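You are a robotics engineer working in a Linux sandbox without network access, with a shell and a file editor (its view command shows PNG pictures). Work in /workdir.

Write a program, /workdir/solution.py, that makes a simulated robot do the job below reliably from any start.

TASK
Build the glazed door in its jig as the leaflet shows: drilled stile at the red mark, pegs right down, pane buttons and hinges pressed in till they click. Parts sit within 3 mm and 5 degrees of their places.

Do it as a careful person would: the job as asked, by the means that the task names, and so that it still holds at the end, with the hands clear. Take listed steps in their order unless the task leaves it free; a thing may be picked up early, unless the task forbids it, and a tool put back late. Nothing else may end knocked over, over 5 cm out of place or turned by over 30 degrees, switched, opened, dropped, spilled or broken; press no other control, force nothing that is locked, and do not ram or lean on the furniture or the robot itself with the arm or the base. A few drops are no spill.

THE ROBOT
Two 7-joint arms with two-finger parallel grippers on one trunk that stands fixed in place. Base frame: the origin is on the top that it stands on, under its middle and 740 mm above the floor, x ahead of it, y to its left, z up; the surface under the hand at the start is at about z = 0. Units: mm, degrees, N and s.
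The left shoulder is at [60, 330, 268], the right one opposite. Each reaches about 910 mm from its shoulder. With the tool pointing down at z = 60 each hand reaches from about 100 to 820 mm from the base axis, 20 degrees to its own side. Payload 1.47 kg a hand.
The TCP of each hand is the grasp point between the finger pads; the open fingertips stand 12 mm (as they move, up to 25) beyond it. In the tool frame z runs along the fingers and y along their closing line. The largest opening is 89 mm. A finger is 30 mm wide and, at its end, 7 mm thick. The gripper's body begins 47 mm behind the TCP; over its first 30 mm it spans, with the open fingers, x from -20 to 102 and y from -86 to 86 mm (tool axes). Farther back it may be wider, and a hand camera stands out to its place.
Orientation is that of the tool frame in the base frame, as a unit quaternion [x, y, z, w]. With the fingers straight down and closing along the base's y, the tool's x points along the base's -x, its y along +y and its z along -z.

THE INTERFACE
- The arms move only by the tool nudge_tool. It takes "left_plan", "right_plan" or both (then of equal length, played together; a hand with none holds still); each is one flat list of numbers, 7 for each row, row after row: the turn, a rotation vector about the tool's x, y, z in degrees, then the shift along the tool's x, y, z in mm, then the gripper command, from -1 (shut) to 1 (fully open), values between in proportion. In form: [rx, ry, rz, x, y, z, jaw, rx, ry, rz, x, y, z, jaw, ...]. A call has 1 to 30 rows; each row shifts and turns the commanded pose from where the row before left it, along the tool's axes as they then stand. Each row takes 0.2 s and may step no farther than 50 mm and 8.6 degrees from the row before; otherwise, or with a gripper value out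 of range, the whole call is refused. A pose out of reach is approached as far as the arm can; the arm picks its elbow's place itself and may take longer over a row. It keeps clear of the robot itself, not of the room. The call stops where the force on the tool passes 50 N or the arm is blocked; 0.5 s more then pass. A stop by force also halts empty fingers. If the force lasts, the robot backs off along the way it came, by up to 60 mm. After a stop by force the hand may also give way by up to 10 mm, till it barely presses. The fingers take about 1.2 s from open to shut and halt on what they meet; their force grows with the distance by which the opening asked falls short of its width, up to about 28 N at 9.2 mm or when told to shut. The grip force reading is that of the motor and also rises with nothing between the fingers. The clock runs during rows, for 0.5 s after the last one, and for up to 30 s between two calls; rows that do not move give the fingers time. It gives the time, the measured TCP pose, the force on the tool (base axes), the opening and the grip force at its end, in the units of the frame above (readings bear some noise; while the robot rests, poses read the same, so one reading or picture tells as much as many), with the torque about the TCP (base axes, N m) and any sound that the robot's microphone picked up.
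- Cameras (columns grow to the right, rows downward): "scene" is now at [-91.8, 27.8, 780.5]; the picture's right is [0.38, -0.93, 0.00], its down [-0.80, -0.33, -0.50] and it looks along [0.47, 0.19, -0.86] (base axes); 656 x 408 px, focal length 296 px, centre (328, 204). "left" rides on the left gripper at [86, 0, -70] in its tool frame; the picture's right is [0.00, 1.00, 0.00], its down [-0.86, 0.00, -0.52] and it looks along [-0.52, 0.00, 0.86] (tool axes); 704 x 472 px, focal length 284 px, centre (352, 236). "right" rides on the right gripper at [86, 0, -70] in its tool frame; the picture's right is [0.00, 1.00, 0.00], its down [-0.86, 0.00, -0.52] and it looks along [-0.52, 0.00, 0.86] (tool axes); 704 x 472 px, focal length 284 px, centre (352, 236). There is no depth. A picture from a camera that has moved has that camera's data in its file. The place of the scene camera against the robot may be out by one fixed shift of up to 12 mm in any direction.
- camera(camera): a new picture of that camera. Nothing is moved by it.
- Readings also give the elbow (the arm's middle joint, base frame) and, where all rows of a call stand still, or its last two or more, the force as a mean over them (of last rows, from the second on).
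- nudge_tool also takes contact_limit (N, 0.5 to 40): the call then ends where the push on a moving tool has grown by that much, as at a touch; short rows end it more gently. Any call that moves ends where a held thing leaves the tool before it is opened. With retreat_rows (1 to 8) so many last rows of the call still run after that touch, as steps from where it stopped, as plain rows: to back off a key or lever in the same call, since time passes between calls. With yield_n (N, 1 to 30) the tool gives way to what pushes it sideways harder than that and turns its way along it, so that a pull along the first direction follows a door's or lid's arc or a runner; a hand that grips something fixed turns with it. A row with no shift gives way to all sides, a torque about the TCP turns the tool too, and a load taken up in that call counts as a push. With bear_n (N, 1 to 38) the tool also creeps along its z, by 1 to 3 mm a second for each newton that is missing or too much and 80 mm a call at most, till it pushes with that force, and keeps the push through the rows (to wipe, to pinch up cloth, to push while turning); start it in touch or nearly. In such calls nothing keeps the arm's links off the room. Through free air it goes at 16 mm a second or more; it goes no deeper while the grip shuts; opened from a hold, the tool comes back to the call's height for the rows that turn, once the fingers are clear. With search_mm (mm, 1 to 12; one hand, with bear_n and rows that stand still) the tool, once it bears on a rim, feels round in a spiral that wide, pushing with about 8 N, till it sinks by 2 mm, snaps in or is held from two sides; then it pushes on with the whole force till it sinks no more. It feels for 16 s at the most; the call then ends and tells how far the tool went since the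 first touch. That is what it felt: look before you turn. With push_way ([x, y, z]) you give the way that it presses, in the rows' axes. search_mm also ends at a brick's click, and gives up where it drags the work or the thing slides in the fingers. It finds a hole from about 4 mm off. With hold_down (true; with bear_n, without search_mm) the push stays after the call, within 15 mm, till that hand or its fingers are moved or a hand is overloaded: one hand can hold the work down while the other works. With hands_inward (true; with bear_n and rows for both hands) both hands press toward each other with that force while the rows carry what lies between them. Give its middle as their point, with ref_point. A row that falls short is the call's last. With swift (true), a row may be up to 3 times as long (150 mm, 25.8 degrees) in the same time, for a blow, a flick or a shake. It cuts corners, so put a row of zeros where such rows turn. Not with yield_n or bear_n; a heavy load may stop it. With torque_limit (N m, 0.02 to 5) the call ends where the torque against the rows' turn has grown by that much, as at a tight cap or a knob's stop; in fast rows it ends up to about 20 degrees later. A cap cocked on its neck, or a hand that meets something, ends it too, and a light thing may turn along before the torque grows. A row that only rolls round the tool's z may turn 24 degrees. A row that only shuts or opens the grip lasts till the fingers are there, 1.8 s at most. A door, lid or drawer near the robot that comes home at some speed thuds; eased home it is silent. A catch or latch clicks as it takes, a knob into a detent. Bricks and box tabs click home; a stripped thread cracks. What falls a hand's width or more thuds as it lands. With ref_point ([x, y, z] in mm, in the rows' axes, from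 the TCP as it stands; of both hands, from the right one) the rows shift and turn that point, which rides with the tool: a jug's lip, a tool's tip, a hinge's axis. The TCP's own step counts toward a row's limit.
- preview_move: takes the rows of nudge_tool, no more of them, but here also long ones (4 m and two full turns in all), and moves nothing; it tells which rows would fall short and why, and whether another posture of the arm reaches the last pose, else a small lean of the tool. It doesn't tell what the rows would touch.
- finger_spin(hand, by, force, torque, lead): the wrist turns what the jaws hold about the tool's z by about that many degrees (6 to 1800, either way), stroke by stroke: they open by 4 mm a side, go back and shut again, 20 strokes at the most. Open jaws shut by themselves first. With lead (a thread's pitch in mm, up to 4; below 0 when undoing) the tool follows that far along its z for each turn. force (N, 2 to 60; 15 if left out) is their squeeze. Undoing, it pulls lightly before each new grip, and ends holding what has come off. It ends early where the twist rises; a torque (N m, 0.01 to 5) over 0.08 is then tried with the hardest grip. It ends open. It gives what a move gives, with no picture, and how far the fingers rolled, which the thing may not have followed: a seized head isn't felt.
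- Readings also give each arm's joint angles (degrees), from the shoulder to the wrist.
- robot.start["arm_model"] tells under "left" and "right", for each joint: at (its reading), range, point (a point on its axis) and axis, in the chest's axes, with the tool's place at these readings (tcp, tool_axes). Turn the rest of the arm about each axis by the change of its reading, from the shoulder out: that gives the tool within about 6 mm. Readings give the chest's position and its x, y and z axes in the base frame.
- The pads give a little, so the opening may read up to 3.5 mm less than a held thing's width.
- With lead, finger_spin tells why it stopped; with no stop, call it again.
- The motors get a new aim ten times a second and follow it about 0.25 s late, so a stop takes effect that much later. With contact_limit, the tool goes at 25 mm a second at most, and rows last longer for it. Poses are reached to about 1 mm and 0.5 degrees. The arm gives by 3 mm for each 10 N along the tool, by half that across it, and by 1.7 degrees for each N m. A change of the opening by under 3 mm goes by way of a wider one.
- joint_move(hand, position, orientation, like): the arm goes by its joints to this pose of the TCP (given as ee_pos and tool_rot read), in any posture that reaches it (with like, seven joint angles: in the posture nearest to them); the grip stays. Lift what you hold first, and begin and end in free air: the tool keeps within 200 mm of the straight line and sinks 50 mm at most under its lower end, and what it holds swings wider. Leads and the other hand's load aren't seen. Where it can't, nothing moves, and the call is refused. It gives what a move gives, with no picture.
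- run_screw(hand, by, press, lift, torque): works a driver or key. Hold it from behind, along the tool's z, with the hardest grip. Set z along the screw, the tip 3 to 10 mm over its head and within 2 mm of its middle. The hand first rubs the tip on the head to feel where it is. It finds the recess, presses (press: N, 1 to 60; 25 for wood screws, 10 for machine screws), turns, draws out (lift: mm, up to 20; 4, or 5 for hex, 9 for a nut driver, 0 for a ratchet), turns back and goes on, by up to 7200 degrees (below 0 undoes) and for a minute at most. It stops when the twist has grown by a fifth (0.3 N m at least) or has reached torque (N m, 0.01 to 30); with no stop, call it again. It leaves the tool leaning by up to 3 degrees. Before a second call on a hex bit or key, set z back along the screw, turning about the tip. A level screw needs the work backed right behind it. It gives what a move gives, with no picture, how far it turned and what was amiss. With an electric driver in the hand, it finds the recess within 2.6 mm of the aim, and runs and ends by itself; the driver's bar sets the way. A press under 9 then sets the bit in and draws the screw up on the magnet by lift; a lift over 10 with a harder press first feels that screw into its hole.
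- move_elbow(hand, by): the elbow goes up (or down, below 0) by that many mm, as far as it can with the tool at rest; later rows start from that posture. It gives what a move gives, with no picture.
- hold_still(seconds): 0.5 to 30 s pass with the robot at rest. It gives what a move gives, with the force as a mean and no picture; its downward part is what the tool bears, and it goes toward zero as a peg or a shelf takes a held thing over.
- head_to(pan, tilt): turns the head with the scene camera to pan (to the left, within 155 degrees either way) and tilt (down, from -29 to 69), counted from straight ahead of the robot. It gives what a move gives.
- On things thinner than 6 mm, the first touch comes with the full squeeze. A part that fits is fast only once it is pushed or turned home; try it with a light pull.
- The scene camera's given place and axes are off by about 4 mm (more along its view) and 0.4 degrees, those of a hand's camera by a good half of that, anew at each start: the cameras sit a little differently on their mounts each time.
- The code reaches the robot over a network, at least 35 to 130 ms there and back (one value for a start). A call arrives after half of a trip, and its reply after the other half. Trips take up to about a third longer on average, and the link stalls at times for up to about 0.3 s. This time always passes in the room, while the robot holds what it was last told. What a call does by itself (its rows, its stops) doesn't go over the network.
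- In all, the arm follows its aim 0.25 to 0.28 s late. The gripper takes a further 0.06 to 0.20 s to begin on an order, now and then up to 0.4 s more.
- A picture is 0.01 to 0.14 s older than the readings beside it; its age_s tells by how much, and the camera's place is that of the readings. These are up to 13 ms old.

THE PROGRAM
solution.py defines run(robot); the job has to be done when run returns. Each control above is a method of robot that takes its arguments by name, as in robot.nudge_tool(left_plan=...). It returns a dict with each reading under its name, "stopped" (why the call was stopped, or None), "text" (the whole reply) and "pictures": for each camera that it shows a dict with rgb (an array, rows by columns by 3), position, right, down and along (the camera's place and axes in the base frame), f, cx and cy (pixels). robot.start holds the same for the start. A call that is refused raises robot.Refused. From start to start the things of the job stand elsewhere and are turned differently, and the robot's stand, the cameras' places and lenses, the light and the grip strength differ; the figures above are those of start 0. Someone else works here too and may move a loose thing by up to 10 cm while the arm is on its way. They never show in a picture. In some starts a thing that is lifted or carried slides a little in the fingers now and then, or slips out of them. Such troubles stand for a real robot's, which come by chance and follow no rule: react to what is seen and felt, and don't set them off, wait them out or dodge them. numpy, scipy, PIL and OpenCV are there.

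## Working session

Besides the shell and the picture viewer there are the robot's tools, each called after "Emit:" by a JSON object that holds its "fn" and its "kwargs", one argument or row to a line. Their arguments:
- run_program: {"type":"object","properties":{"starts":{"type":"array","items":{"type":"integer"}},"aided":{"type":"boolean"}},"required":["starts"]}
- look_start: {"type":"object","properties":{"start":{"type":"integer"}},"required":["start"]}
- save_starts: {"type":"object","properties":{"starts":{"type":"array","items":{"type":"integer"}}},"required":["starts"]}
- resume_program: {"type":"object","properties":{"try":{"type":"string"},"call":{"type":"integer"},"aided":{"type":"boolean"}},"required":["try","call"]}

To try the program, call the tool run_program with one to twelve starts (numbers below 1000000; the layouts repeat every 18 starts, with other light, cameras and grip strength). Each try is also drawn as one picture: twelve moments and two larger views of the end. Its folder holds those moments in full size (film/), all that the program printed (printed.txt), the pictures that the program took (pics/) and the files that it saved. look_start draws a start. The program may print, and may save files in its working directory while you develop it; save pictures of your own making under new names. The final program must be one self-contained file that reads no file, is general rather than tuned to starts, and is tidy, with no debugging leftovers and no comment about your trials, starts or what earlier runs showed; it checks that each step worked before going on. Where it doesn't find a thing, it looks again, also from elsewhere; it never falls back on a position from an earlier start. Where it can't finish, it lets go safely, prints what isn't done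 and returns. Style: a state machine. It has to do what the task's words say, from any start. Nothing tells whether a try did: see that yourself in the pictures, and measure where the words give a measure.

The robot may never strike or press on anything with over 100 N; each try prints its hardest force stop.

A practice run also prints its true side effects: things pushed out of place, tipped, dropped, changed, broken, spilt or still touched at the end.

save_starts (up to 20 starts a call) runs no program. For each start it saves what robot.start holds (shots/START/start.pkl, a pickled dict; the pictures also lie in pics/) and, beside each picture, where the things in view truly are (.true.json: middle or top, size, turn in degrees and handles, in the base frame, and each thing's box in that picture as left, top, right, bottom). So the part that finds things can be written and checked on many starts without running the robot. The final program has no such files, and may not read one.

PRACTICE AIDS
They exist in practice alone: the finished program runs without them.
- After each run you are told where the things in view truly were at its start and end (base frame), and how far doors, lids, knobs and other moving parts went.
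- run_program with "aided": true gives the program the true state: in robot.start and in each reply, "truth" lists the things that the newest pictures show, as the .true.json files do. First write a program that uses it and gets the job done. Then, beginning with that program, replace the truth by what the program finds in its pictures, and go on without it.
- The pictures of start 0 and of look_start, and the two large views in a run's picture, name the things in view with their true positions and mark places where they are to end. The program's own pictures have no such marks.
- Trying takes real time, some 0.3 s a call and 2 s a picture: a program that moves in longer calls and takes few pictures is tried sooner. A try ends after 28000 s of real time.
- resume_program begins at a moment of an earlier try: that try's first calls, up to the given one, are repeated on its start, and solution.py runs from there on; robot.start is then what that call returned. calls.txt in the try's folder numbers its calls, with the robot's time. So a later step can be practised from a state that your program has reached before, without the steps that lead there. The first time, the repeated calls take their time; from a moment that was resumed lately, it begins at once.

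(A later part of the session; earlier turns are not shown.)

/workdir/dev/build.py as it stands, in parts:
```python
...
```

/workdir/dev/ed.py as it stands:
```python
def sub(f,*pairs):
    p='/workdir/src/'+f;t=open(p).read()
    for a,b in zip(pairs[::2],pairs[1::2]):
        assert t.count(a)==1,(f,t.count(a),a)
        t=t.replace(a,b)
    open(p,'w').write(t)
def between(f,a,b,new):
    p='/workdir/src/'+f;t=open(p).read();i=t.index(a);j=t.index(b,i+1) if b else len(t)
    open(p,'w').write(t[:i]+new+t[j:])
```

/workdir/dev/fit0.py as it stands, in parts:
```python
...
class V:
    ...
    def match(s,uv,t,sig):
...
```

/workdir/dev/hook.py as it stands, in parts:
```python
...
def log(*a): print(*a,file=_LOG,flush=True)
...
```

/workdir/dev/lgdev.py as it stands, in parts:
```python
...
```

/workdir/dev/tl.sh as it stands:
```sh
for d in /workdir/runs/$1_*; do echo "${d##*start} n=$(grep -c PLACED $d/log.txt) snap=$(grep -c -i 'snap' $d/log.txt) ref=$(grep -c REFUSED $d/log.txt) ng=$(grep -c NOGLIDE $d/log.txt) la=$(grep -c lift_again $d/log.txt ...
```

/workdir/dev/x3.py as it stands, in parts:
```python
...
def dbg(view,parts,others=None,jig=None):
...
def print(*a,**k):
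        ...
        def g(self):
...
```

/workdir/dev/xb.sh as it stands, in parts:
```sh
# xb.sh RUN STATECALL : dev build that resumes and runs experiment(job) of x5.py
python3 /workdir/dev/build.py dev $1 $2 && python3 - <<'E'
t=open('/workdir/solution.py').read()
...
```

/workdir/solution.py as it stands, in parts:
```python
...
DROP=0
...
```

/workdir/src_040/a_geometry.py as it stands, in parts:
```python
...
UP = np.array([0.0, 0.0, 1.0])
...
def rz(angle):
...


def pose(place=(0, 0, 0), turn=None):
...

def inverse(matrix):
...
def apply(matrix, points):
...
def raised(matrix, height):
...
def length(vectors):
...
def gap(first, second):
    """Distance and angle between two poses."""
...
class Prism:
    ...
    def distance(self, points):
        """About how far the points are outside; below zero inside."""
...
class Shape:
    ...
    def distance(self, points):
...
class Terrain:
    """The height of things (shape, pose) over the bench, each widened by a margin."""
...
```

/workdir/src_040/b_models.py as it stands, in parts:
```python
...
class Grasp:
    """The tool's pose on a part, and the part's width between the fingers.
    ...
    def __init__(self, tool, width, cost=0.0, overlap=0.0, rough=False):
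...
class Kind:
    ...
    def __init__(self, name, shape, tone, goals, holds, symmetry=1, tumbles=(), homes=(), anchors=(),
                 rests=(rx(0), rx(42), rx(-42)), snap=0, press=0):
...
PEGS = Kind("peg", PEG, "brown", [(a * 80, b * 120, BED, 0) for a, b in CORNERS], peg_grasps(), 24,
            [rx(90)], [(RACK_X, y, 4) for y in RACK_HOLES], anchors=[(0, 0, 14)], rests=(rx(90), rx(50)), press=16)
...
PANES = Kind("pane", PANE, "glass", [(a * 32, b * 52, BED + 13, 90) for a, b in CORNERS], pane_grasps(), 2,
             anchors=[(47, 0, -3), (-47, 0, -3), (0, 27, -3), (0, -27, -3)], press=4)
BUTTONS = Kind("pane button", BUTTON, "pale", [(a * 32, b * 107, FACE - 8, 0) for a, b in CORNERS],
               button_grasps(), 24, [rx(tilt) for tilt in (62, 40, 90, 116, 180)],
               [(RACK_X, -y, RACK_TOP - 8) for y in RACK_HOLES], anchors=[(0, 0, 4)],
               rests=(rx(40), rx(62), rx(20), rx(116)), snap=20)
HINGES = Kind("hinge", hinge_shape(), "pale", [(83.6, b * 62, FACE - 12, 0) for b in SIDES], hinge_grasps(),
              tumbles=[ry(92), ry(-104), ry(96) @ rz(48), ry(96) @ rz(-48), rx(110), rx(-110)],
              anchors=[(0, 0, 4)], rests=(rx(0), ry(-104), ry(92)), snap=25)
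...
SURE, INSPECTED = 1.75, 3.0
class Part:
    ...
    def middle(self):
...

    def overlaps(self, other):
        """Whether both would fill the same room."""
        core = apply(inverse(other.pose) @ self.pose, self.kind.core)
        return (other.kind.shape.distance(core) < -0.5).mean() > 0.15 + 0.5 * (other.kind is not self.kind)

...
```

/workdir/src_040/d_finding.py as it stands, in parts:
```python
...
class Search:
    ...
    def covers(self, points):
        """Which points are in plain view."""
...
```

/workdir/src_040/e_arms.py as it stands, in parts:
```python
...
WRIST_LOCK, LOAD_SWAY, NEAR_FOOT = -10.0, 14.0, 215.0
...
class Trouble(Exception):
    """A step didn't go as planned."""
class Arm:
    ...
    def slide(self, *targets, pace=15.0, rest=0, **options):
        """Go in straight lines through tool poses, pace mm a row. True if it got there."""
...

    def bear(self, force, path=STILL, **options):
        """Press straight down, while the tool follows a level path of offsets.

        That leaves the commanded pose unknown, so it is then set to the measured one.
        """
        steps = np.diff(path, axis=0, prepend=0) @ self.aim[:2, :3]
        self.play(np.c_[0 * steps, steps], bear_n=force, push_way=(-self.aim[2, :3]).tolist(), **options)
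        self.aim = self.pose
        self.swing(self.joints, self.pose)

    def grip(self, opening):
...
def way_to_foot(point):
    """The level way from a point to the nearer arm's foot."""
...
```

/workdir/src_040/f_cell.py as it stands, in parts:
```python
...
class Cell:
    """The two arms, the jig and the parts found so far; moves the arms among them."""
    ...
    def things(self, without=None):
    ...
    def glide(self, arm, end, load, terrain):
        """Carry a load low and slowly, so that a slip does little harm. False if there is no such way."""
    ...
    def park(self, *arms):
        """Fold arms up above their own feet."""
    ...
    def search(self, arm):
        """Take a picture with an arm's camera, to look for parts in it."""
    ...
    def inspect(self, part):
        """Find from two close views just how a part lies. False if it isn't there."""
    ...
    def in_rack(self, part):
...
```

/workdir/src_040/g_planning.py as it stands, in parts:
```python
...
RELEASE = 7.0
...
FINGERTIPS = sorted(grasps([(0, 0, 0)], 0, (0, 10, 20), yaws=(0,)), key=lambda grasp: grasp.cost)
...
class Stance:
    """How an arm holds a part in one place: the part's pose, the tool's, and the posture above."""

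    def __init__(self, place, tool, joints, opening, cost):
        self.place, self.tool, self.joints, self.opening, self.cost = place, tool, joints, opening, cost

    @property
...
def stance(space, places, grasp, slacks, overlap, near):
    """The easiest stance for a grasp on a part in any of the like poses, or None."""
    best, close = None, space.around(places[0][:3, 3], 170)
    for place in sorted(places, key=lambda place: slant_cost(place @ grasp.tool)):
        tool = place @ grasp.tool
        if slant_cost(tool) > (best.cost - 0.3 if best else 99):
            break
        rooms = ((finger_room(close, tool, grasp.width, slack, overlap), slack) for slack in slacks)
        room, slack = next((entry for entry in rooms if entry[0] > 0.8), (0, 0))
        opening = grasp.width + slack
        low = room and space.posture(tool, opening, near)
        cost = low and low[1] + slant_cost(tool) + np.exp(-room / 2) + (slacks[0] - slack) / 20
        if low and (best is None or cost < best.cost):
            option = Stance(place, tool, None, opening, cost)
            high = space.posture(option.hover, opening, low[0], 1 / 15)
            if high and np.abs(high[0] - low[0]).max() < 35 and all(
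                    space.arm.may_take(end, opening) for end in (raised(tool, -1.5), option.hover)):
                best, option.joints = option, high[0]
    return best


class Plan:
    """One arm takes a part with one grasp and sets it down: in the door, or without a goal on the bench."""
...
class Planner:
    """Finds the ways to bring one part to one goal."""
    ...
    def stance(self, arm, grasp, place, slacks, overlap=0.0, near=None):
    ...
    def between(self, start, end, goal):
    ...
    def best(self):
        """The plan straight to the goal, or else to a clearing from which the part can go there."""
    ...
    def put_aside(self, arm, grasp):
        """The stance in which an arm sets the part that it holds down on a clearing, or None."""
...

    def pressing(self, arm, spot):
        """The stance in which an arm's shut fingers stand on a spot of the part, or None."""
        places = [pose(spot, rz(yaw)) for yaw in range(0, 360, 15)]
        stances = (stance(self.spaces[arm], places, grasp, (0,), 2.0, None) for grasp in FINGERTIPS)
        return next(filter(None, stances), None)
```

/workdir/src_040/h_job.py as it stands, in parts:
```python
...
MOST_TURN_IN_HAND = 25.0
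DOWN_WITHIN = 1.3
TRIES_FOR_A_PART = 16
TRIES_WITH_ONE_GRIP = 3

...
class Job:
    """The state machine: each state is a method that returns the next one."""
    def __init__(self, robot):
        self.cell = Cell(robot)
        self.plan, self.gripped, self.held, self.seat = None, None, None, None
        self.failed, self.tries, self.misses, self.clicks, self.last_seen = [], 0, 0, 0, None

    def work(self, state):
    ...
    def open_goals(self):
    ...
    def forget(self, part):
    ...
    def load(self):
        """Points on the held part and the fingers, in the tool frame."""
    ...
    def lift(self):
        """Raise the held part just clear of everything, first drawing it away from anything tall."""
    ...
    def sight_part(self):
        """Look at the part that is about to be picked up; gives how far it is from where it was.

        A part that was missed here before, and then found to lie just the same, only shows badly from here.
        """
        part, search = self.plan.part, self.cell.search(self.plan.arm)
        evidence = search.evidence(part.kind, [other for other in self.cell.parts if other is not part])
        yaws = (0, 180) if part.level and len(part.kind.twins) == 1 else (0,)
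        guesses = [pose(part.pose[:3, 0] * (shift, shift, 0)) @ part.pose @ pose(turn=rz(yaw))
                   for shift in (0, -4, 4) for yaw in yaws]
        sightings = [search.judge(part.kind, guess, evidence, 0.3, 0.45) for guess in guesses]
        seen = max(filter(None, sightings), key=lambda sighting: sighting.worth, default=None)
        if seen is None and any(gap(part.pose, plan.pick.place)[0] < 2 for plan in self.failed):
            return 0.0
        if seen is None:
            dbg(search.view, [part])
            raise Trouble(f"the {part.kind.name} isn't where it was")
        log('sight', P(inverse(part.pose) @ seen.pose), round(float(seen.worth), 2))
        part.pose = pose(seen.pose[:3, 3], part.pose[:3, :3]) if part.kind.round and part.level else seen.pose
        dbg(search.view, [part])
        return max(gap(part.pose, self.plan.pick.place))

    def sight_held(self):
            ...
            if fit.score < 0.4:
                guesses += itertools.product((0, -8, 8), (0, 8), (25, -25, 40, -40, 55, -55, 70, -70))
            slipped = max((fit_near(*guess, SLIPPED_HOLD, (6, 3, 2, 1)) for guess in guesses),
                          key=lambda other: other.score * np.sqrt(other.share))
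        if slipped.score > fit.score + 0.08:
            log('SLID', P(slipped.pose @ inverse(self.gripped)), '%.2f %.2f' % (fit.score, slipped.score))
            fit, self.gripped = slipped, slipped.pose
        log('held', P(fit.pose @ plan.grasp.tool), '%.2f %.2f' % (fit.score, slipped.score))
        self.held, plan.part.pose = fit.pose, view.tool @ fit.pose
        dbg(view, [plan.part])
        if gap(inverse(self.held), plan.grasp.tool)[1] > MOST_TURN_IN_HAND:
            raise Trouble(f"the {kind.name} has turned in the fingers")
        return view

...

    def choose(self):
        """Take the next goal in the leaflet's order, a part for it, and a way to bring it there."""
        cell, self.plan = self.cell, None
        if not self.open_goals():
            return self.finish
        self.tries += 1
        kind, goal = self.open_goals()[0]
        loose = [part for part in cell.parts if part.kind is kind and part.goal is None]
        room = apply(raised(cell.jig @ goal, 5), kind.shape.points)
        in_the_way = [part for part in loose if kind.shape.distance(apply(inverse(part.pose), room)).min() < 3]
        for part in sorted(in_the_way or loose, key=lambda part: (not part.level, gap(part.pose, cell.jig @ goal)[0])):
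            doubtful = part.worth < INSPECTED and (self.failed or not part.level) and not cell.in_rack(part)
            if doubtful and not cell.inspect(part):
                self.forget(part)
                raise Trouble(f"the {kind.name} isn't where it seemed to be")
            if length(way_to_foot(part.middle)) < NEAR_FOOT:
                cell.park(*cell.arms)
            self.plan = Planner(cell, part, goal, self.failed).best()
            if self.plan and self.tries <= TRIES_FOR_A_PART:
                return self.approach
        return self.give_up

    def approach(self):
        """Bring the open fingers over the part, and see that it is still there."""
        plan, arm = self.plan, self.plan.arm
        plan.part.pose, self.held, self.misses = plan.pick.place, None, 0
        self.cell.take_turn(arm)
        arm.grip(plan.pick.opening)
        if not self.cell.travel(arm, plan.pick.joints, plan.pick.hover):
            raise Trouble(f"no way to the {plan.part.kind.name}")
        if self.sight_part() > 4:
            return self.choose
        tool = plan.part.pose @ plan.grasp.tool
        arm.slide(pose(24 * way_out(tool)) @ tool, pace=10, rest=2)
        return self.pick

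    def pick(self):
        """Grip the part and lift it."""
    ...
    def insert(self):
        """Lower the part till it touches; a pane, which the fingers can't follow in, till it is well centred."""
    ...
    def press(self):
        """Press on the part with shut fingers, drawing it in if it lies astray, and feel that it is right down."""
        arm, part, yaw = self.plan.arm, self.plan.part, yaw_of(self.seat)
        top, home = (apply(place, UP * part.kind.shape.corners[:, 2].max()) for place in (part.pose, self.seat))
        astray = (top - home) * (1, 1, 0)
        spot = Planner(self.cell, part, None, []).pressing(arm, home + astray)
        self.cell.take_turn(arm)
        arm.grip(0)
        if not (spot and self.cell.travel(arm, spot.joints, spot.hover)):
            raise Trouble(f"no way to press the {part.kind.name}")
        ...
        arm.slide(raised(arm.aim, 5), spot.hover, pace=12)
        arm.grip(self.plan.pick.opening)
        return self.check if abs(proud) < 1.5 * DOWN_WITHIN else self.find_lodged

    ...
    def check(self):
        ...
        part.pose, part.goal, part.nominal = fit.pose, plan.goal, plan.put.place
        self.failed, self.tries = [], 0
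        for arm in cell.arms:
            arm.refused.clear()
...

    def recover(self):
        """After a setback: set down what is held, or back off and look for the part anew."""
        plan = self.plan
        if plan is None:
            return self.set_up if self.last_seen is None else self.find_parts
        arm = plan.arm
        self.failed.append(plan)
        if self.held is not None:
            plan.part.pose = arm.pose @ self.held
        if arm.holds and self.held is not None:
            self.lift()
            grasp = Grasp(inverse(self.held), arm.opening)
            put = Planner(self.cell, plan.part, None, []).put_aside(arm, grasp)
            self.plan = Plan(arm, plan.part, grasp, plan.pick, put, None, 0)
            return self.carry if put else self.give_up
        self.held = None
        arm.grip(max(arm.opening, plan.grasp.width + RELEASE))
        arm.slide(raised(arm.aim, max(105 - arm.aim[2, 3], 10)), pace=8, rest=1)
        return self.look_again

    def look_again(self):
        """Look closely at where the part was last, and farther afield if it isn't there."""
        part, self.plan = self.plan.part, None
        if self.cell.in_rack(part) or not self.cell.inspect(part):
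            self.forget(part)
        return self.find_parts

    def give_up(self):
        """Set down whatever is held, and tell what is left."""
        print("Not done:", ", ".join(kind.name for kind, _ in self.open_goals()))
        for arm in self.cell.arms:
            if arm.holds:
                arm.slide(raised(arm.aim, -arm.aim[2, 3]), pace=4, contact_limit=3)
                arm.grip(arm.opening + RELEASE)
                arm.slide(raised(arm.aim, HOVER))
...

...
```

```bash
cd /workdir && sh dev/tl.sh 040 60 | cut -c1-500
```

```text
72 n=20 snap=6 ref=0 ng=0 la=0 rail: isn't where it was;
73 n=20 snap=6 ref=0 ng=0 la=0 
84 n=13 snap=0 ref=0 ng=0 la=0 rail: SLIP;pane: SLIP;
85 n=20 snap=6 ref=0 ng=0 la=0 plain stile: isn't where it was;
86 n=20 snap=6 ref=0 ng=0 la=0 
87 n=0 snap=0 ref=2 ng=0 la=0 drilled stile: isn't in the fingers as it should be;drilled stile: drilled stile has turned in the fingers;
88 n=20 snap=6 ref=0 ng=0 la=0 rail: isn't where it was;
89 n=20 snap=6 ref=0 ng=0 la=0 
90 n=20 snap=6 ref=0 ng=0 la=2 
91 n=10 snap=0 ref=0 ng=0 la=0 short bar: SLIP;pane: isn't in the fingers as it should be;
92 n=20 snap=6 ref=0 ng=0 la=0 plain stile: isn't where it was;
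93 n=20 snap=6 ref=0 ng=1 la=2 plain stile: isn't in the fingers as it should be;pane button: SLIP;
```

```bash
cd /workdir && cat > dev/ctx.sh <<'E'
#!/bin/bash
# ctx.sh RUN PATTERN BEFORE AFTER [width] [nth]
f=/workdir/runs/$1/log.txt; n=$(grep -n "$2" $f | sed -n "${6:-1}p" | cut -d: -f1)
awk -v a=$((n-$3)) -v b=$((n+$4)) 'NR>=a && NR<=b' $f | grep -v " pic \| prev " | tr -s ' ' | sed -E 's/\[ /[/g; s/ \]/]/g; s/, / /g; s/ t[0-9.]+ r[0-9]+//; s/; the commanded pose is now the measured one//; s/the force on the tool changed by as much as was asked/touch/' | cut -c1-${5:-150}
E
sh dev/ctx.sh 040_start84 "TROUBLE" 6 14 150 2 | grep -v "^ #.*joint"; echo; sh dev/ctx.sh 040_start91 "TROUBLE the pane" 16 14 | grep -v "^ #.*joint"
```

```text
STATE carry 571
held [0.3 0.1 -0.9] r[0. 0. 0.2] 0.89 0.89
 predicted [42. 9. 14. 139. 5. 26. -37.] 22 12.0
 #573 nudge l [297.5 -50.5 63.5] F [0.3 -1.0 0.6] w 43.6 [45 9 12 139 6 26 -38] stopped in row 24 (left hand): the held thing left the tool
TROUBLE the left arm was stopped on its way: stopped in row 24 (left hand): the held thing left the tool
STATE recover 573
 #574 nudge l [297.5 -50.5 63.5] F [0.1 0.4 0.3] w 61.0 
 #575 nudge l [297.6 -50.4 105.0] F [0.1 -0.6 -0.5] w 61.0 
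STATE look_again 575
INSPECT pane [297. -41. 42.] 2.30 -> ([297.1 -42.1 26.4] 'tilt 0 0.94 1.43')
STATE find_parts 579
STATE choose 579
STATE give_up 579

 #434 nudge l [273.5 -194.4 37.3] F [0.1 -0.9 0.1] w 72.3 {'contact_limit': 5} 
 #435 nudge l [273.3 -194.5 37.4] F [0.5 0.3 0.8] w 54.0 
 #436 nudge l [274.7 -193.9 52.3] F [-0.2 -0.1 -0.3] w 54.0 
STATE carry 436
held [-1. 0.2 0.5] r[0. 0.1 -0.1] 0.90 0.90
 predicted [48. -7. -7. 156. -2. 31. -48.] 18 12.0
 #438 nudge l [311.0 110.2 64.0] F [-0.1 -0.2 -0.9] w 54.0 [46 -7 -5 156 -2 31 -48] 
STATE line_up 438
held [-1. 0.2 1.] r[0. 0.2 0.] 0.92 0.92
 host [-0. -0.1] [-0.1 -0.] [0.1 -0.3] [0.2 -0.2]
 #440 nudge l [311.0 110.0 64.1] F [0.0 0.4 0.0] w 44.2 stopped in row 3 (left hand): the held thing left the tool
STATE insert 440
TROUBLE the pane isn't in the fingers as it should be
STATE recover 440
 #441 nudge l [311.0 110.1 64.0] F [-0.8 -1.1 -0.1] w 61.5 
 #442 nudge l [311.1 110.2 104.2] F [-0.4 -0.1 0.2] w 61.5 
STATE look_again 442
INSPECT pane [311. 111. 42.] 2.36 -> ([304.9 112.1 29.5] 'tilt 7 0.79 1.28')
STATE find_parts 446
STATE choose 446
STATE give_up 446
```

```bash
cd /workdir && sh dev/ctx.sh 040_start87 "TROUBLE" 12 120 140 | head -70
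```

```text
sight [0.1 0.2 0.] r[0. 0. 0.] 2.11
 #67 nudge r [269.5 265.1 52.6] F [-0.7 -0.2 0.4] w 63.9 
STATE pick 67
sight [0. 0.3 0.] r[0. 0. 0.] 2.07
 #69 nudge r [270.4 264.1 28.6] F [-0.3 -0.1 0.3] w 63.9 {'contact_limit': 5} 
 #70 nudge r [270.4 264.1 28.5] F [-0.9 0.5 0.8] w 46.2 
 #71 nudge r [271.0 264.3 57.3] F [0.2 -0.4 -0.6] w 36.0 
STATE carry 71
TROUBLE the drilled stile isn't in the fingers as it should be
STATE recover 71
 #72 nudge r [271.0 264.3 57.2] F [-0.7 1.3 0.8] w 52.7 
 #73 nudge r [270.0 263.8 104.9] F [-0.1 0.7 0.4] w 52.7 
STATE look_again 73
 #74 joint r [241.9 213.9 250.1] F [-1.0 0.3 -0.2] w 52.7 [63 11 10 104 -6 54 -164] 
 #76 joint r [375.9 11.9 400.7] F [0.0 0.2 0.3] w 52.7 [35 -8 13 99 -3 81 -111] 
 #77 joint r [152.9 -330.4 562.3] F [0.4 -0.3 0.8] w 52.7 [0 -45 0 90 0 135 0] 
 #78 joint l [328.6 264.5 249.7] F [-0.4 -0.3 -0.7] w 88.9 [14 -29 -2 139 2 82 12] 
INSPECT drilled stile [271. 264. 38.] 2.18 -> ([270.6 266.2 8.3] 'tilt 0 0.86 1.32')
STATE find_parts 79
STATE choose 79
STATE approach 99 drilled stile left [7. 3. 31.] lean 15 cost 2.1 
 #100 nudge l [328.7 264.6 250.0] F [0.6 0.5 -0.6] w 64.1 
 #101 joint l [264.2 265.8 93.6] F [0.4 -0.4 -0.2] w 64.1 [18 -27 -4 165 3 57 15] 
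sight [0.2 0.2 0.] r[0. 0. -0.1] 2.17
 #103 nudge l [262.5 265.3 54.7] F [0.2 0.0 -0.3] w 64.1 
STATE pick 103
 #105 nudge l [263.3 264.9 30.4] F [0.0 -0.5 -0.4] w 64.1 {'contact_limit': 5} 
 #106 nudge l [263.3 264.9 30.8] F [0.9 0.6 0.8] w 46.0 
 #107 nudge l [263.6 265.3 58.3] F [0.4 -0.6 -2.6] w 46.0 
STATE carry 107
SLID [-20. 0. 9.7] r[0. 38.5 0.] 0.17 0.27
held [-20. 0. 8.9] r[0. 38.5 0.] 0.27 0.27
TROUBLE the drilled stile has turned in the fingers
STATE recover 108
 #109 nudge l [264.1 264.6 138.9] F [0.9 1.0 -1.2] w 46.0 [17 -34 -3 161 3 67 16] 
STATE give_up 109
 #110 nudge l [263.7 264.6 31.1] F [0.3 0.0 -0.5] w 46.0 [18 -13 -4 167 5 40 12] {'contact_limit': 3} stopped in row 29 (left hand): touch; 
 #111 nudge l [263.5 264.6 31.1] F [0.0 0.7 0.2] w 53.7 
 #112 nudge l [262.2 264.6 92.6] F [-0.1 0.4 1.0] w 53.7 
STATE finish 112
 #113 joint l [153.3 330.1 562.8] F [-0.4 -0.7 0.5] w 53.7 [0 -45 0 90 0 135 0] 
```

```bash
cd /workdir && python3 - <<'E'
import re,glob,collections,numpy as np
H=collections.defaultdict(list);G=collections.defaultdict(list)
for d in glob.glob('runs/029_*')+glob.glob('runs/040_*')+glob.glob('runs/026_*'):
    k=None
    for l in open(d+'/log.txt'):
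        m=re.match(r'STATE approach \d+ (.*?) (left|right)',l)
        if m: k=m.group(1)+('S' if 'stage' in l else '')
        if l.startswith('held'): H[k].append(float(l.split()[-2]))
        if l.startswith('heights'): v=list(map(float,l.split()[1:]));G[k].append(v[0]-max(v[1:]))
for k,v in H.items(): print(k,len(v),np.sort(v)[:4],np.median(v),'|',np.round(np.sort(G[k])[:3],2),np.round(np.median(G[k] or [0]),2))
E
grep -c RECHECK runs/040_*/log.txt | tr '\n' ' ' | sed 's/runs.040_start//g; s/.log.txt//g'; echo; python3 dev/lgdev.py 040 | head -8;  grep -E "^STATE approach|TROUBLE" runs/040_start93/log.txt | tail -16 | cut -c1-90; grep -c " prev" runs/040_start93/log.txt
```

```text
drilled stile 133 [0.27 0.37 0.71 0.73] 0.84 | [0.25 0.3  0.32] 0.38
plain stile 130 [0.59 0.61 0.63 0.65] 0.85 | [0.08 0.16 0.22] 0.26
rail 257 [0.27 0.41 0.59 0.64] 0.79 | [0.32 0.34 0.34] 0.38
railS 9 [0.57 0.6  0.64 0.65] 0.66 | [] 0.0
peg 496 [0.1  0.11 0.11 0.12] 0.37 | [-0.03 -0.03 -0.03] -0.01
long bar 127 [0.67 0.71 0.72 0.73] 0.82 | [0.   0.02 0.05] 0.08
short barS 3 [0.25 0.34 0.52] 0.34 | [] 0.0
short bar 178 [0.57 0.57 0.57 0.59] 0.75 | [-0.01  0.02  0.05] 0.07
pane 366 [0.45 0.52 0.62 0.66] 0.86 | [-0.15 -0.07 -0.06] 0.06
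pane button 324 [0.33 0.36 0.36 0.4 ] 0.57 | [0.03 0.04 0.04] 0.06
hinge 173 [0.3  0.33 0.33 0.34] 0.53 | [-0.07 -0.03 -0.03] -0.01
pane buttonS 10 [0.41 0.43 0.47 0.48] 0.505 | [] 0.0
hingeS 12 [0.44 0.48 0.49 0.52] 0.53 | [] 0.0
paneS 9 [0.78 0.79 0.8  0.84] 0.85 | [] 0.0
long barS 3 [0.57 0.57 0.58] 0.57 | [] 0.0
72:0 73:0 84:0 85:1 86:0 87:0 88:0 89:0 90:0 91:0 92:0 93:0 
040_start72 #470 454 pane right [ 0. -0 [ 2.   0.6 -1.4] 2.1 [ 52 32 7 101 -5 47 152]
040_start72 #502 479 pane left [-0.  0. [-0.8 -1.2 -1.6] 2.0 [ 43 5 0 142 0 33 -48]
040_start72 #725 705 hinge left [ 6. -0 [-1.  -1.8 -0.3] 2.0 [-15 2 38 143 -1 37 24]
040_start84 #234 215 peg left [-0.  0.  [-2.5 -0.5 -0.3] 2.0 [ 35 -18 15 168 6 28 -31]
040_start89 #564 548 pane button left [ [-0.7 -2.5 -0. ] 2.0 [ 28 -16 6 162 3 34 -14]
040_start92 #166 149 rail left [ 7.  3. [1.1 1.8 1.1] 2.0 [ 9 -8 23 159 16 42 18]
040_start92 #645 629 pane button left [ [-1.9  0.5 -1.7] 2.0 [ 28 -17 5 162 3 35 -14]
040_start93 #1615 1596 pane button right [-0.4 -4.7 -0.5] 2.1 [ 35 4 -24 142 12 48 9]
STATE approach 453 peg right [-0.  0. 38.] lean 0 cost 1.1 
STATE approach 479 long bar right [-0.  0. 28.] lean 0 cost 1.3 
STATE approach 501 short bar right [32. -0. 28.] lean 0 cost 1.1 
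STATE approach 543 pane left [-0.  0. 23.] lean 0 cost 1.5 
STATE approach 598 pane left [-0.  0. 23.] lean 0 cost 1.3 
STATE approach 738 pane left [25.  0. 27.] lean 28 cost 5.6 
STATE approach 765 pane left [-0.  0. 23.] lean 0 cost 1.7 
STATE approach 792 pane button left [-0.  0. 36.] lean 0 cost 0.9 
STATE approach 813 pane button left [-8.  0. 42.] lean 45 cost 4.9 
STATE approach 1211 pane button left [  5. -16.  34.] lean 37 cost 5.1 stage
TROUBLE the left arm was stopped on its way: stopped in row 28 (left hand): the held thing
STATE approach 1596 pane button right [21.  3.  5.] lean 90 cost 5.9 stage
STATE approach 1623 pane button left [12.  0. 39.] lean 45 cost 5.8 
STATE approach 1642 pane button right [-6.  0. 43.] lean 15 cost 2.4 
STATE approach 1660 hinge left [ 6. -0. 61.] lean 0 cost 0.9 
STATE approach 1680 hinge left [ 6. -0. 61.] lean 0 cost 1.8 
1121
```

```bash
cd /workdir && for r in 020 021 022 023 026 029 040; do ls -d runs/${r}_* >/dev/null 2>&1 && for d in runs/${r}_*; do [ -f $d/log.txt ] && awk -v d=${d#runs/} '/^STATE approach/{p=$4" "$5; sub(/ (left|right)/,"",p)} /^STATE/{s=$2} /^TROUBLE.*(left the tool|in the fingers as)/{print p":"s}' $d/log.txt; done; done | sort | uniq -c | tr -s ' ' | tr '\n' ';'; echo; grep -B3 -E "^held.* 0\.(2[0-9]|3[0-7]) 0\.[0-9]+$" runs/0{26,29,40}_*/log.txt | grep -E "w (4[56]|19|20)\." | cut -c1-150 | head
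```

```text
 4 drilled stile:carry; 1 drilled stile:line_up; 1 hinge:carry; 1 long bar:carry; 4 pane button:carry; 13 pane:carry; 1 pane:insert; 1 peg:carry; 5 plain stile:carry; 1 plain stile:line_up; 3 rail:carry; 3 short bar:carry;
```

```bash
cd /workdir && cat > /tmp/e.py <<'E'
import sys; sys.path.insert(0,'/workdir/dev')
from ed import *
sub('h_job.py',
'''        self.plan, self.gripped, self.held, self.seat = None, None, None, None
        self.failed, self.tries, self.misses, self.clicks, self.last_seen = [], 0, 0, 0, None
''','''        self.plan, self.gripped, self.held, self.hold_known, self.seat = None, None, None, True, None
        self.failed, self.tries, self.misses, self.clicks = [], 0, 0, 0
        self.last_seen, self.missed_at = None, []
''',
'''        if seen is None and any(gap(part.pose, plan.pick.place)[0] < 2 for plan in self.failed):
            return 0.0
        if seen is None:
            dbg(search.view, [part])
''','''        if seen is None and any(length(part.middle - place) < 2 for place in self.missed_at):
            return 0.0
        if seen is None:
            dbg(search.view, [part])
            self.missed_at.append(part.middle)
''',
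'''        self.held, plan.part.pose = fit.pose, view.tool @ fit.pose
        dbg(view, [plan.part])
''','''        self.hold_known = kind.round or fit.score > (0.28 if kind is HINGES else 0.4)
        if not self.hold_known:
            raise Trouble(f"can't make out the {kind.name} in the fingers")
        self.held, plan.part.pose = fit.pose, view.tool @ fit.pose
        dbg(view, [plan.part])
''',
'''        plan.part.pose, self.held, self.misses = plan.pick.place, None, 0
''','''        plan.part.pose, self.hold_known = plan.pick.place, True
''',
'''        self.failed, self.tries = [], 0
''','''        self.failed, self.missed_at, self.tries = [], [], 0
''')
between('h_job.py','    def choose(self):','    def approach(self):','''    def choose(self):
        """Take the next goal in the leaflet's order, a part for it, and a way to bring it there.

        A part that has come to lie over a goal goes first.
        """
        cell, self.plan, self.held, self.misses = self.cell, None, None, 0
        if not self.open_goals():
            return self.finish
        self.tries += 1
        kind, first = self.open_goals()[0]
        loose = [part for part in cell.parts if part.kind is kind and part.goal is None]
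        pairs = [(part, goal) for other, goal in self.open_goals() if other is kind
                 for part in loose if part.covers(cell.jig @ goal)] or [(part, first) for part in loose]
        pairs.sort(key=lambda pair: (not pair[0].level, gap(pair[0].pose, cell.jig @ pair[1])[0]))
        for part, goal in pairs if self.tries <= TRIES_FOR_A_PART else []:
            doubtful = part.worth < INSPECTED and (self.failed or not part.level) and not cell.in_rack(part)
            if doubtful and not cell.inspect(part):
                self.forget(part)
                raise Trouble(f"the {kind.name} isn't where it seemed to be")
            if length(way_to_foot(part.middle)) < NEAR_FOOT:
                cell.park(*cell.arms)
            planner = Planner(cell, part, goal, self.failed)
            self.plan = planner.best()
            if self.plan:
                return self.approach
            self.plan = planner.drawing_in()
            if self.plan:
                self.seat = self.plan.put.place
                return self.press
        return self.give_up

''')
between('h_job.py','    def recover(self):','    def look_again(self):','''    def recover(self):
        """After a setback: set down what is held, or back off and look for the part anew."""
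        plan = self.plan
        if plan is None:
            return self.set_up if self.last_seen is None else self.find_parts
        arm = plan.arm
        self.failed.append(plan)
        if self.held is None or not arm.holds:
            return self.back_off
        plan.part.pose, grasp = arm.pose @ self.held, Grasp(inverse(self.held), arm.opening)
        self.lift()
        put = self.hold_known and Planner(self.cell, plan.part, None, []).put_aside(arm, grasp)
        if not put:
            return self.put_back
        self.plan = Plan(arm, plan.part, grasp, plan.pick, put, None, 0)
        return self.carry

    def put_back(self):
        """Take the part back to where it was picked up, if the arm can, and lower it till it touches."""
        plan, arm = self.plan, self.plan.arm
        self.cell.glide(arm, plan.pick.tool, self.load(), Terrain(self.cell.things(plan.part), 12))
        arm.sink()
        return self.back_off

    def back_off(self):
        """Open the fingers and raise the hand."""
        plan, arm = self.plan, self.plan.arm
        if self.held is not None:
            plan.part.pose, self.held = arm.pose @ self.held, None
        arm.grip(max(arm.opening + RELEASE * arm.holds, plan.grasp.width + RELEASE))
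        arm.slide(raised(arm.aim, max(105 - arm.aim[2, 3], 10)), pace=8, rest=1)
        return self.look_again

''')
sub('h_job.py','''                arm.slide(raised(arm.aim, -arm.aim[2, 3]), pace=4, contact_limit=3)
''','''                arm.sink()
''',
'''        top, home = (apply(place, UP * part.kind.shape.corners[:, 2].max()) for place in (part.pose, self.seat))
        astray = (top - home) * (1, 1, 0)
        spot = Planner(self.cell, part, None, []).pressing(arm, home + astray)
''','''        astray = (part.middle - apply(self.seat, part.kind.shape.middle)) * (1, 1, 0)
        spot = Planner(self.cell, part, self.plan.goal, []).pressing(arm)
''','''        arm.grip(self.plan.pick.opening)
        return self.check if''','''        arm.grip(PARTED)
        return self.check if''',
'''        if self.misses <= TRIES_WITH_ONE_GRIP and self.cell.inspect(part) \\
                and length(part.middle - apply(self.seat, part.kind.shape.middle)) < 15:
''','''        if self.misses <= TRIES_WITH_ONE_GRIP and self.cell.inspect(part) and part.lodged_at(self.seat):
''','''DOWN_WITHIN = 1.3
''','''DOWN_WITHIN = 1.3
PARTED = 60.0
''')
between('g_planning.py','    def pressing(self',None,'''    def pressing(self, arm):
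        """The stance in which an arm's shut fingers would stand on the part once it is down, or None."""
        top = self.goal[2, 3] + self.part.kind.shape.corners[:, 2].max()
        places = [pose((*self.part.middle[:2], top), rz(yaw)) for yaw in range(0, 360, 15)]
        stances = (stance(self.spaces[arm], places, grasp, (0,), 2.0, None) for grasp in FINGERTIPS)
        return next(filter(None, stances), None)

    def drawing_in(self):
        """The plan to draw a part that has lodged at its goal into it with the fingertips, or None."""
        target = self.cell.jig @ self.goal
        if self.part.kind.press and self.part.lodged_at(target):
            for arm in sorted(self.cell.arms, key=lambda arm: sum(plan.arm is arm for plan in self.failed)):
                spot = self.pressing(arm)
                if spot:
                    return Plan(arm, self.part, FINGERTIPS[0], spot, Stance(target, spot.tool), self.goal, 0)
        return None
''')
sub('g_planning.py','''    def __init__(self, place, tool, joints, opening, cost):
''','''    def __init__(self, place, tool, opening=0.0, cost=0.0):
''','''place, tool, joints, opening, cost

    @property''','''place, tool, None, opening, cost

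    @property''','Stance(place, tool, None, opening, cost)','Stance(place, tool, opening, cost)')
sub('b_models.py','''    def overlaps(self, other):
''','''    def covers(self, place):
        """Whether it lies in the way of a like part that is to go into a pose."""
        room = apply(inverse(self.pose) @ raised(place, 5), self.kind.shape.points)
        return self.kind.shape.distance(room).min() < 3

    def lodged_at(self, place):
        """Whether it lies near enough to a pose to be drawn into it."""
        near = length(self.middle - apply(place, self.kind.shape.middle)) < self.kind.shape.reach / 2
        return near and min(gap(self.pose, place @ twin)[1] for twin in self.kind.twins) < 20

    def overlaps(self, other):
''')
E
python3 /tmp/e.py; grep -n "DROP" dev/*.py | head; sed -n '/^if DROP\|^def _drop\|DROP/,$p' dev/hook.py | head -40
```

```text
dev/build.py:11:import os;out=out.replace('#DROP#','DROP='+os.environ.get('DROP','0'))
dev/x3.py:10:_R=[];RESUME=None;DROP=0
dev/x3.py:11:#DROP#
dev/x3.py:34:    if DROP:
dev/x3.py:35:        rng=np.random.default_rng(int(abs(robot.start['left_ee_pos'][0])*1000)+DROP);seen=set();g0=Cell.glide
dev/x3.py:38:            if key in seen or DROP>1 and STEPS.index(job.plan.part.kind)<3: return g0(self,arm,end,load,ter)
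```

```bash
cd /workdir && cat > /tmp/e.py <<'E'
import sys; sys.path.insert(0,'/workdir/dev')
from ed import *
sub('e_arms.py','''    def bear(self''','''    def sink(self):
        """Go straight down till something touches."""
        self.slide(raised(self.aim, -self.aim[2, 3]), pace=4, contact_limit=3)

    def bear(self''')
E
python3 /tmp/e.py; sed -n '20,75p' dev/x3.py
```

```text
        import traceback;log(traceback.format_exc());f=traceback.extract_tb(e.__traceback__)[-3:];msg=repr(e)[:150]+str([(x.name,x.lineno) for x in f])
    raise SystemError(msg)
def _run(robot):
    robot=Spy(robot);_R.append(robot)
    if RESUME:
        d,n=RESUME;_NC[0]=n;first=_pk.load(open(d+'/first.pkl','rb'))[3]
        now=robot.hold_still(seconds=.5);robot.start={**first,**{k:v for k,v in now.items() if k!='pictures'}}
    job=Job(robot);c=job.cell;state=job.set_up
    if RESUME:
        c.jig,arms,ps,_=_pk.load(open(f'{d}/state{n}.pkl','rb'));state=job.find_parts;job.last_seen=np.array(_ if _ is not None else c.jig[:3,3])
        for a,(a.mount,a.offsets,a.table,a.asked,pk) in zip(c.arms,arms):
            if pk: c.parked.add(a)
        for k,p,g,w,nom in ps:
            q=Part(STEPS[k],p,w);q.goal=None if g is None else q.kind.goals[g];q.nominal=nom;c.parts.append(q)
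    if DROP:
        rng=np.random.default_rng(int(abs(robot.start['left_ee_pos'][0])*1000)+DROP);seen=set();g0=Cell.glide
        def g1(self,arm,end,load,ter):
            key=id(job.open_goals()[0][1])
            if key in seen or DROP>1 and STEPS.index(job.plan.part.kind)<3: return g0(self,arm,end,load,ter)
            seen.add(key)
            def sl(*tools,**o):
                del arm.slide;k=int(rng.uniform(.3 if job.plan.part.kind is PEGS else .1,1)*len(tools))+1;arm.slide(*tools[:k],pace=30);a=arm.asked;arm.grip(arm.opening+25);arm.slide(raised(arm.aim,25));arm.grip(a)
                if 0: robot.camera(camera=arm.side);log('TRUTH',[(t['centre'],t['yaw'],t.get('tilt')) for t in robot.truth or [] if job.plan.part.kind.name.split()[-1]==t['name'].split()[-1]])
                raise Trouble('TD')
            arm.slide=sl
            try: return g0(self,arm,end,load,ter)
            finally: arm.__dict__.pop('slide',None)
        Cell.glide=g1
        def give_up(self):
            k,g=self.open_goals()[0];log('STATE give_up')
            if k.tone=='wood': return
            ls=[p for p in c.parts if p.kind is k and p.goal is None]
            if k in c.missing(): ls=[Part(k,pose((-200,900,0)),3)];c.parts+=ls
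            ls[0].goal=g;self.tries=0;self.failed=[];return self.choose
        Job.give_up=give_up
    def wrap_(f):
        def g(self):
            if f.__name__ in('choose','find_parts'):
                if not _os.path.exists('first.pkl'): _dump(self)
                _dump(self)
            p=self.plan
            log('STATE',f.__name__,_NC[0],*([p.part.kind.name,p.arm.side,p.grasp.tool[:3,3].round(),'lean %.0f'%acos(-p.grasp.tool[2,2]),'cost %.1f'%p.cost,'stage' if p.goal is None else ''] if f.__name__=='approach' else []))
            try: return f(self)
            except Trouble as e: log('TROUBLE',e);raise
        g.__name__=f.__name__;return g
    for n in 'choose approach pick carry line_up insert let_go finish check press recover find_parts lift_again give_up look_again'.split():
        if hasattr(Job,n): setattr(Job,n,wrap_(getattr(Job,n)))
    state=getattr(job,state.__name__)
    if hasattr(job,'work'): return job.work(state)
    try:
        while state: state=state()
    except Trouble as e: print('TROUBLE',e)
```

```bash
cd /workdir && python3 - <<'E'
t=open('dev/x3.py').read()
t=t.replace("""            if key in seen or DROP>1""","""            if DROP>=3:
                cnt[key]=cnt.get(key,0)+1
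                if cnt[key]<=5: seen.discard(key);job.tries=0;job.failed=[]
            if key in seen or DROP>1""").replace("seen=set();g0","seen=set();cnt={};g0")
t=t.replace("k=int(rng.uniform(.3 if job.plan.part.kind is PEGS else .1,1)*len(tools))+1","k=max(int(rng.uniform(.3 if job.plan.part.kind is PEGS else -.1,1.15)*len(tools)),0)+1")
t=t.replace("        Cell.glide=g1\n","        Cell.glide=g1\n        if DROP>=3:\n            og=Job.open_goals;K={3:PANES,4:BUTTONS,5:HINGES,6:PEGS}[DROP];Job.open_goals=lambda self:[g for g in og(self) if g[0] is K]\n")
t=t.replace("give_up look_again'","give_up look_again put_back find_lodged'")
open('dev/x3.py','w').write(t)
E
cat > dev/st_before.sh <<'E'
# st_before.sh RUN PATTERN : the last saved state before the first approach to that kind
s=$(grep "^STATE approach [0-9]* $2" /workdir/runs/$1/log.txt | head -1 | awk '{print $3}'); ls /workdir/runs/$1/state*.pkl | sed 's/.*state//; s/.pkl//' | sort -n | awk -v s=$s '$1<=s' | tail -1
E
for r in 040_start92 029_start79 040_start86; do sh dev/st_before.sh $r "pane [lr]"; done; DROP=3 python3 dev/build.py dev 040_start92 $(sh dev/st_before.sh 040_start92 "pane [lr]")
```

```text
396
337
380
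```

Emit:
{"fn": "resume_program", "kwargs": {
  "try": "040_start92",
  "call": 396
}}

```text
start 92: the program ran to its end; ended at 1084 s after 1048 calls; force stops 0; side effects: none; picture: runs/041_start92/film.png
truly, at the start (base frame, mm): drilled hinge stile middle [274.0, 267.0, 9.0], turned 0.0 degrees; plain stile middle [323.0, 337.0, 9.0], turned 0.0 degrees; door rail middle [251.0, 411.0, 9.0], turned 5.0 degrees; door rail middle [306.0, 580.0, 9.0], turned 120.0 degrees; long glazing bar middle [351.0, -245.0, 9.0], turned -92.0 degrees; short glazing bar middle [402.0, -209.0, 9.0], turned -94.0 degrees; corner peg middle [440.0, 207.0, 21.0], turned -90.0 degrees; frosted pane middle [193.0, -183.0, 16.0], turned -95.0 degrees; corner peg middle [440.0, 165.0, 21.0], turned -90.0 degrees; frosted pane middle [204.0, -314.0, 16.0], turned -83.0 degrees; corner peg middle [440.0, 123.0, 21.0], turned -90.0 degrees; frosted pane middle [280.0, -184.0, 16.0], turned -93.0 degrees; corner peg middle [440.0, 81.0, 21.0], turned -90.0 degrees; frosted pane middle [280.0, -329.0, 16.0], turned -91.0 degrees; pane button middle [440.0, 39.0, 17.0], turned -90.0 degrees; pane button middle [440.0, -3.0, 17.0], turned -90.0 degrees
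truly, at the end (base frame, mm): drilled hinge stile middle [357.0, 61.0, 21.0], turned -90.0 degrees; plain stile middle [202.0, 61.0, 21.0], turned 90.0 degrees; door rail middle [280.0, 178.0, 21.0], turned 0.0 degrees; door rail middle [280.0, -57.0, 21.0], turned -180.0 degrees; long glazing bar middle [280.0, 61.0, 21.0], turned -90.0 degrees; short glazing bar middle [279.0, 61.0, 21.0], turned 0.0 degrees; corner peg middle [200.0, 180.0, 29.0], turned -101.0 degrees; frosted pane middle [311.0, 9.0, 27.0], turned -90.0 degrees; corner peg middle [360.0, 180.0, 29.0], turned -78.0 degrees; frosted pane middle [248.0, 8.0, 27.0], turned 90.0 degrees; corner peg middle [200.0, -60.0, 29.0], turned -101.0 degrees; frosted pane middle [313.0, 112.0, 27.0], turned -90.0 degrees; corner peg middle [360.0, -60.0, 29.0], turned -101.0 degrees; frosted pane middle [247.0, 113.0, 27.0], turned -90.0 degrees; pane button middle [440.0, 39.0, 17.0], turned -90.0 degrees; pane button middle [440.0, -3.0, 17.0], turned -90.0 degrees
```

```bash
cd /workdir && cat > dev/dl.sh <<'E'
# dl.sh RUN : compact story of a drop test
awk '/^TROUBLE TD/{printf "\nD";td=1;next} /^INSPECT/{if(td){s=$0;sub(/.*-> /,"",s);gsub(/[\[\](),\047]/,"",s);printf " %s |",s;td=0};next} /^STATE approach/{printf " %s%s",($0~/ left /?"l":"r"),($0~/stage/?"S":"")} /^TROUBLE/{printf " !%s",substr($0,9,48)} /^PLACED/{printf " OK"} /^STATE (give_up|put_back|find_lodged|press)/{printf " %s",$2} /^SURVEY/{printf "s"}' /workdir/runs/$1_*/log.txt; echo
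E
sh dev/dl.sh 041 | cut -c1-200; DROP=3 python3 dev/build.py dev 029_start79 337
```

```text
 r
D 280.7 -183.1 16.1 tilt 2 0.78 1.27 | l
D 310.7 112.4 29.2 tilt 4 0.85 1.34 | press OK l
D 303.9 -5.3 31.7 tilt 0 0.92 1.41 | r
D 308.6 2.5 32.0 tilt 1 0.74 1.23 | r
D 312.2 7.8 26.0 tilt 3 0.82 1.30 | press OK l
D 247.3 110.3 29.0 tilt 3 0.85 1.34 | lS
D 292.1 251.7 8.4 tilt 9 0.78 1.26 | l
D 251.1 75.2 31.6 tilt 0 0.85 1.34 | lS !the pane isn't in the fingers as it should be r
D 250.4 75.5 31.8 tilt 1 0.77 1.26 | r
D 248.7 99.6 32.2 tilt 1 0.74 1.23 | r press OK r
D 293.9 247.5 9.6 tilt 9 0.75 1.22 | l
D 298.6 255.5 7.8 tilt 9 0.82 1.31 | l
D 257.3 53.4 31.8 tilt 0 0.82 1.12 | l
D 249.5 18.7 31.3 tilt 1 0.75 1.19 | lS
D 355.7 331.0 1.6 tilt 1 0.95 1.44 | l press OK
```

Emit:
{"fn": "resume_program", "kwargs": {
  "try": "029_start79",
  "call": 337
}}

```text
start 79: the program ran to its end; ended at 1091 s after 346 calls; force stops 0; side effects: none; picture: runs/042_start79/film.png
truly, at the start (base frame, mm): drilled hinge stile middle [378.0, -159.0, 9.0], turned 45.0 degrees; plain stile middle [318.0, -97.0, 9.0], turned 47.0 degrees; door rail middle [100.0, -91.0, 9.0], turned -149.0 degrees; door rail middle [243.0, -444.0, 9.0], turned 143.0 degrees; long glazing bar middle [784.0, -482.0, 9.0], turned -56.0 degrees; short glazing bar middle [908.0, -353.0, 9.0], turned -178.0 degrees; corner peg middle [518.0, -108.0, 21.0], turned -45.0 degrees; frosted pane middle [623.0, -570.0, 16.0], turned -41.0 degrees; corner peg middle [548.0, -138.0, 21.0], turned -45.0 degrees; frosted pane middle [715.0, -659.0, 16.0], turned -44.0 degrees; corner peg middle [578.0, -168.0, 21.0], turned -45.0 degrees; frosted pane middle [679.0, -514.0, 16.0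], turned -53.0 degrees; corner peg middle [607.0, -197.0, 21.0], turned -45.0 degrees; frosted pane middle [782.0, -602.0, 16.0], turned -51.0 degrees; pane button middle [621.0, -247.0, 10.0], turned -110.0 degrees; pane button middle [667.0, -257.0, 17.0], turned -45.0 degrees
truly, at the end (base frame, mm): drilled hinge stile middle [564.0, -270.0, 21.0], turned -45.0 degrees; plain stile middle [455.0, -380.0, 21.0], turned 135.0 degrees; door rail middle [592.0, -408.0, 21.0], turned -135.0 degrees; door rail middle [426.0, -242.0, 21.0], turned 45.0 degrees; long glazing bar middle [509.0, -325.0, 21.0], turned -45.0 degrees; short glazing bar middle [509.0, -325.0, 21.0], turned 45.0 degrees; corner peg middle [367.0, -297.0, 29.0], turned -23.0 degrees; frosted pane middle [524.0, -386.0, 27.0], turned -45.0 degrees; corner peg middle [481.0, -183.0, 29.0], turned -67.0 degrees; frosted pane middle [441.0, -460.0, 8.0], turned -45.0 degrees; corner peg middle [537.0, -467.0, 29.0], turned -57.0 degrees; frosted pane middle [496.0, -266.0, 27.0], turned -45.0 degrees; corner peg middle [651.0, -354.0, 29.0], turned -34.0 degrees; frosted pane middle [569.0, -339.0, 27.0], turned -45.0 degrees; pane button middle [621.0, -247.0, 10.0], turned -110.0 degrees; pane button middle [667.0, -257.0, 17.0], turned -45.0 degrees
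```

```bash
cd /workdir && sh dev/dl.sh 042 | cut -c1-200
```

```text
 r
D 592.7 -396.6 31.6 tilt 1 0.79 1.28 | r
D 572.9 -352.1 31.5 tilt 0 0.82 1.31 | rS !the pane isn't in the fingers as it should be rS
D 284.6 -36.9 1.5 tilt 0 0.94 1.43 | r
D 288.1 -55.8 1.2 tilt 0 0.95 1.45 | r
D 304.8 -125.6 1.0 tilt 0 0.95 1.44 | r press OK r
D 590.5 -428.9 31.5 tilt 0 0.79 1.28 | r
D 591.5 -431.9 31.4 tilt 0 0.82 1.31 | r
D 534.9 -394.8 29.5 tilt 3 0.88 1.36 | rS !the pane isn't in the fingers as it should be rS !the pane isn't in the fingers as it should be r
D 535.5 -394.0 31.5 tilt 1 0.95 1.43 | rS !the pane isn't in the fingers as it should be r
D 530.5 -388.8 31.7 tilt 1 0.93 1.41 | r press OK r press OK r
D 441.0 -459.9 8.2 tilt 14 0.83 1.32 | give_up give_up
```

```bash
cd /workdir && for k in 1 2 3; do sh dev/ctx.sh 042_start79 "TROUBLE the pane isn" 14 0 110 $k | grep -E "approach|nudge" | sed -n '1p;4,7p'; done; sed -n '/^BED\|^RACK/p; /^JIG_BULK/,/^LEAFLET/p' src/b_models.py | head -24; sed -n '/^def tip_of/,/^def hand_balls/p' src/*.py
```

```text
 #377 nudge r [587.8 -347.1 188.0] F [-0.2 1.3 -0.2] w 72.1 
 #383 nudge r [544.1 -318.6 53.7] F [3.7 1.2 -0.1] w 44.7 
 #384 nudge r [543.7 -319.2 64.9] F [2.1 2.3 0.0] w 44.4 
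 #534 nudge r [549.1 -388.4 187.9] F [0.4 -0.4 0.9] w 72.3 
 #540 nudge r [567.4 -426.8 58.4] F [-0.9 0.3 1.6] w 44.4 stopped in row 1 (right hand): the held thing left t
 #541 nudge r [567.8 -426.9 77.9] F [-0.3 -0.4 0.2] w 44.4 
 #548 nudge r [549.7 -388.8 178.4] F [-0.3 -0.1 0.6] w 71.9 
 #554 nudge r [568.9 -426.9 58.3] F [-1.0 -0.2 6.5] w 45.0 
 #555 nudge r [567.5 -426.4 74.4] F [-0.4 -0.2 -0.6] w 44.3 
BED = 12.0
RACK_X, RACK_TOP = 160.0, 14.0
RACK_HOLES = (21.0, 63.0, 105.0, 147.0)
RACK = box(146, 174, -165, 165, 0, RACK_TOP)
JIG_BULK = Shape(jig_solids(26, 20) + [RACK, box(-120, 120, -160, 160, 0, BED)], spacing=50)
JIG_TIMBER = Shape(jig_solids(22.3, 17.2)[1:] + [RACK], spacing=50)
DOOR_SIDES = Shape([side for a in SIDES for side in (box(a * 99, a * 100, -140, 140, BED, FACE),
                                                     box(-100, 100, a * 139, a * 140, BED, FACE))], spacing=50)
LEAFLET = Shape([Prism([(193, 0), (385, 0), (385, 270), (344, 270)], -212, 212)], spacing=50)
def tip_of(opening):
    """How far the fingertips stand beyond the TCP: the fingers swing on links."""
    return np.sqrt(55.0 ** 2 - (opening / 2 - 9) ** 2) - 30


def hand_solids(opening):
    """What of the hand blocks its own camera, in the tool frame."""
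    tip, pad = tip_of(opening), opening / 2
    solids = [box(-20, 22, -90, 90, -110, -46)]
    for b in SIDES:
        solids += [box(-15, 15, b * (pad + 0.6), b * (pad + 7), tip - 60, tip),
                   box(-15, 15, b * (pad + 0.6), b * (pad + 14), tip - 60, tip - 17),
                   box(-16, 17, b * (pad + 4), b * (pad + 22), -70, tip - 43),
                   box(-16, 17, b * (pad + 4), b * (pad + 55), -70, tip - 54)]
    return solids


@functools.lru_cache(64)
def finger_points(opening):
    """Points on the lower part of the fingers, in the tool frame."""
    tip, pad = tip_of(opening), opening / 2
    section = [(0, 0), (3.5, 0), (7, 0), (0, 8), (7, 8), (0, 17), (14, 17), (0, 30), (14, 30), (22, 43)]
    return np.array([(x, b * (pad + out), tip - back)
                     for x in np.linspace(-15, 15, 7) for b in SIDES for out, back in section])


def hand_balls(opening):
```

```bash
cd /workdir && python3 - <<'E'
import re,glob,collections,numpy as np
D=[];S=[];Z=[]
for d in glob.glob('runs/029_*')+glob.glob('runs/040_*')+glob.glob('runs/026_*')+glob.glob('runs/023_*'):
    k=None;h=[];z=None
    for l in open(d+'/log.txt'):
        m=re.match(r'STATE approach \d+ (.*?) (left|right)',l)
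        if m: k=m.group(1);h=[];lean='lean 0' in l;z=None
        if k!='pane' or not lean: continue
        if z is None and 'contact_limit\': 5' in l: z=float(re.search(r'\[[^\]]*, ([-\d.]+)\]',l).group(1))
        if l.startswith('held'): h.append(float(re.search(r'\[([^\]]*)\]',l).group(1).split()[2]))
        if l.startswith('STATE let_go') and len(h)>=3: D.append(h[2]-h[0]);Z.append(z)
        if l.startswith('TROUBLE') and z: S.append(z)
print(len(D),np.mean(D).round(2),np.std(D).round(2),np.sort(D)[-4:].round(1));print(sorted(S),np.percentile(Z,[10,50,90]))
E
```

```text
123 -0.02 0.27 [0.2 0.2 0.2 0.3]
[36.3, 36.4, 36.7, 36.7, 37.3, 37.6, 37.6, 37.9, 50.8, 51.9] [35.9 36.5 37.2]
```

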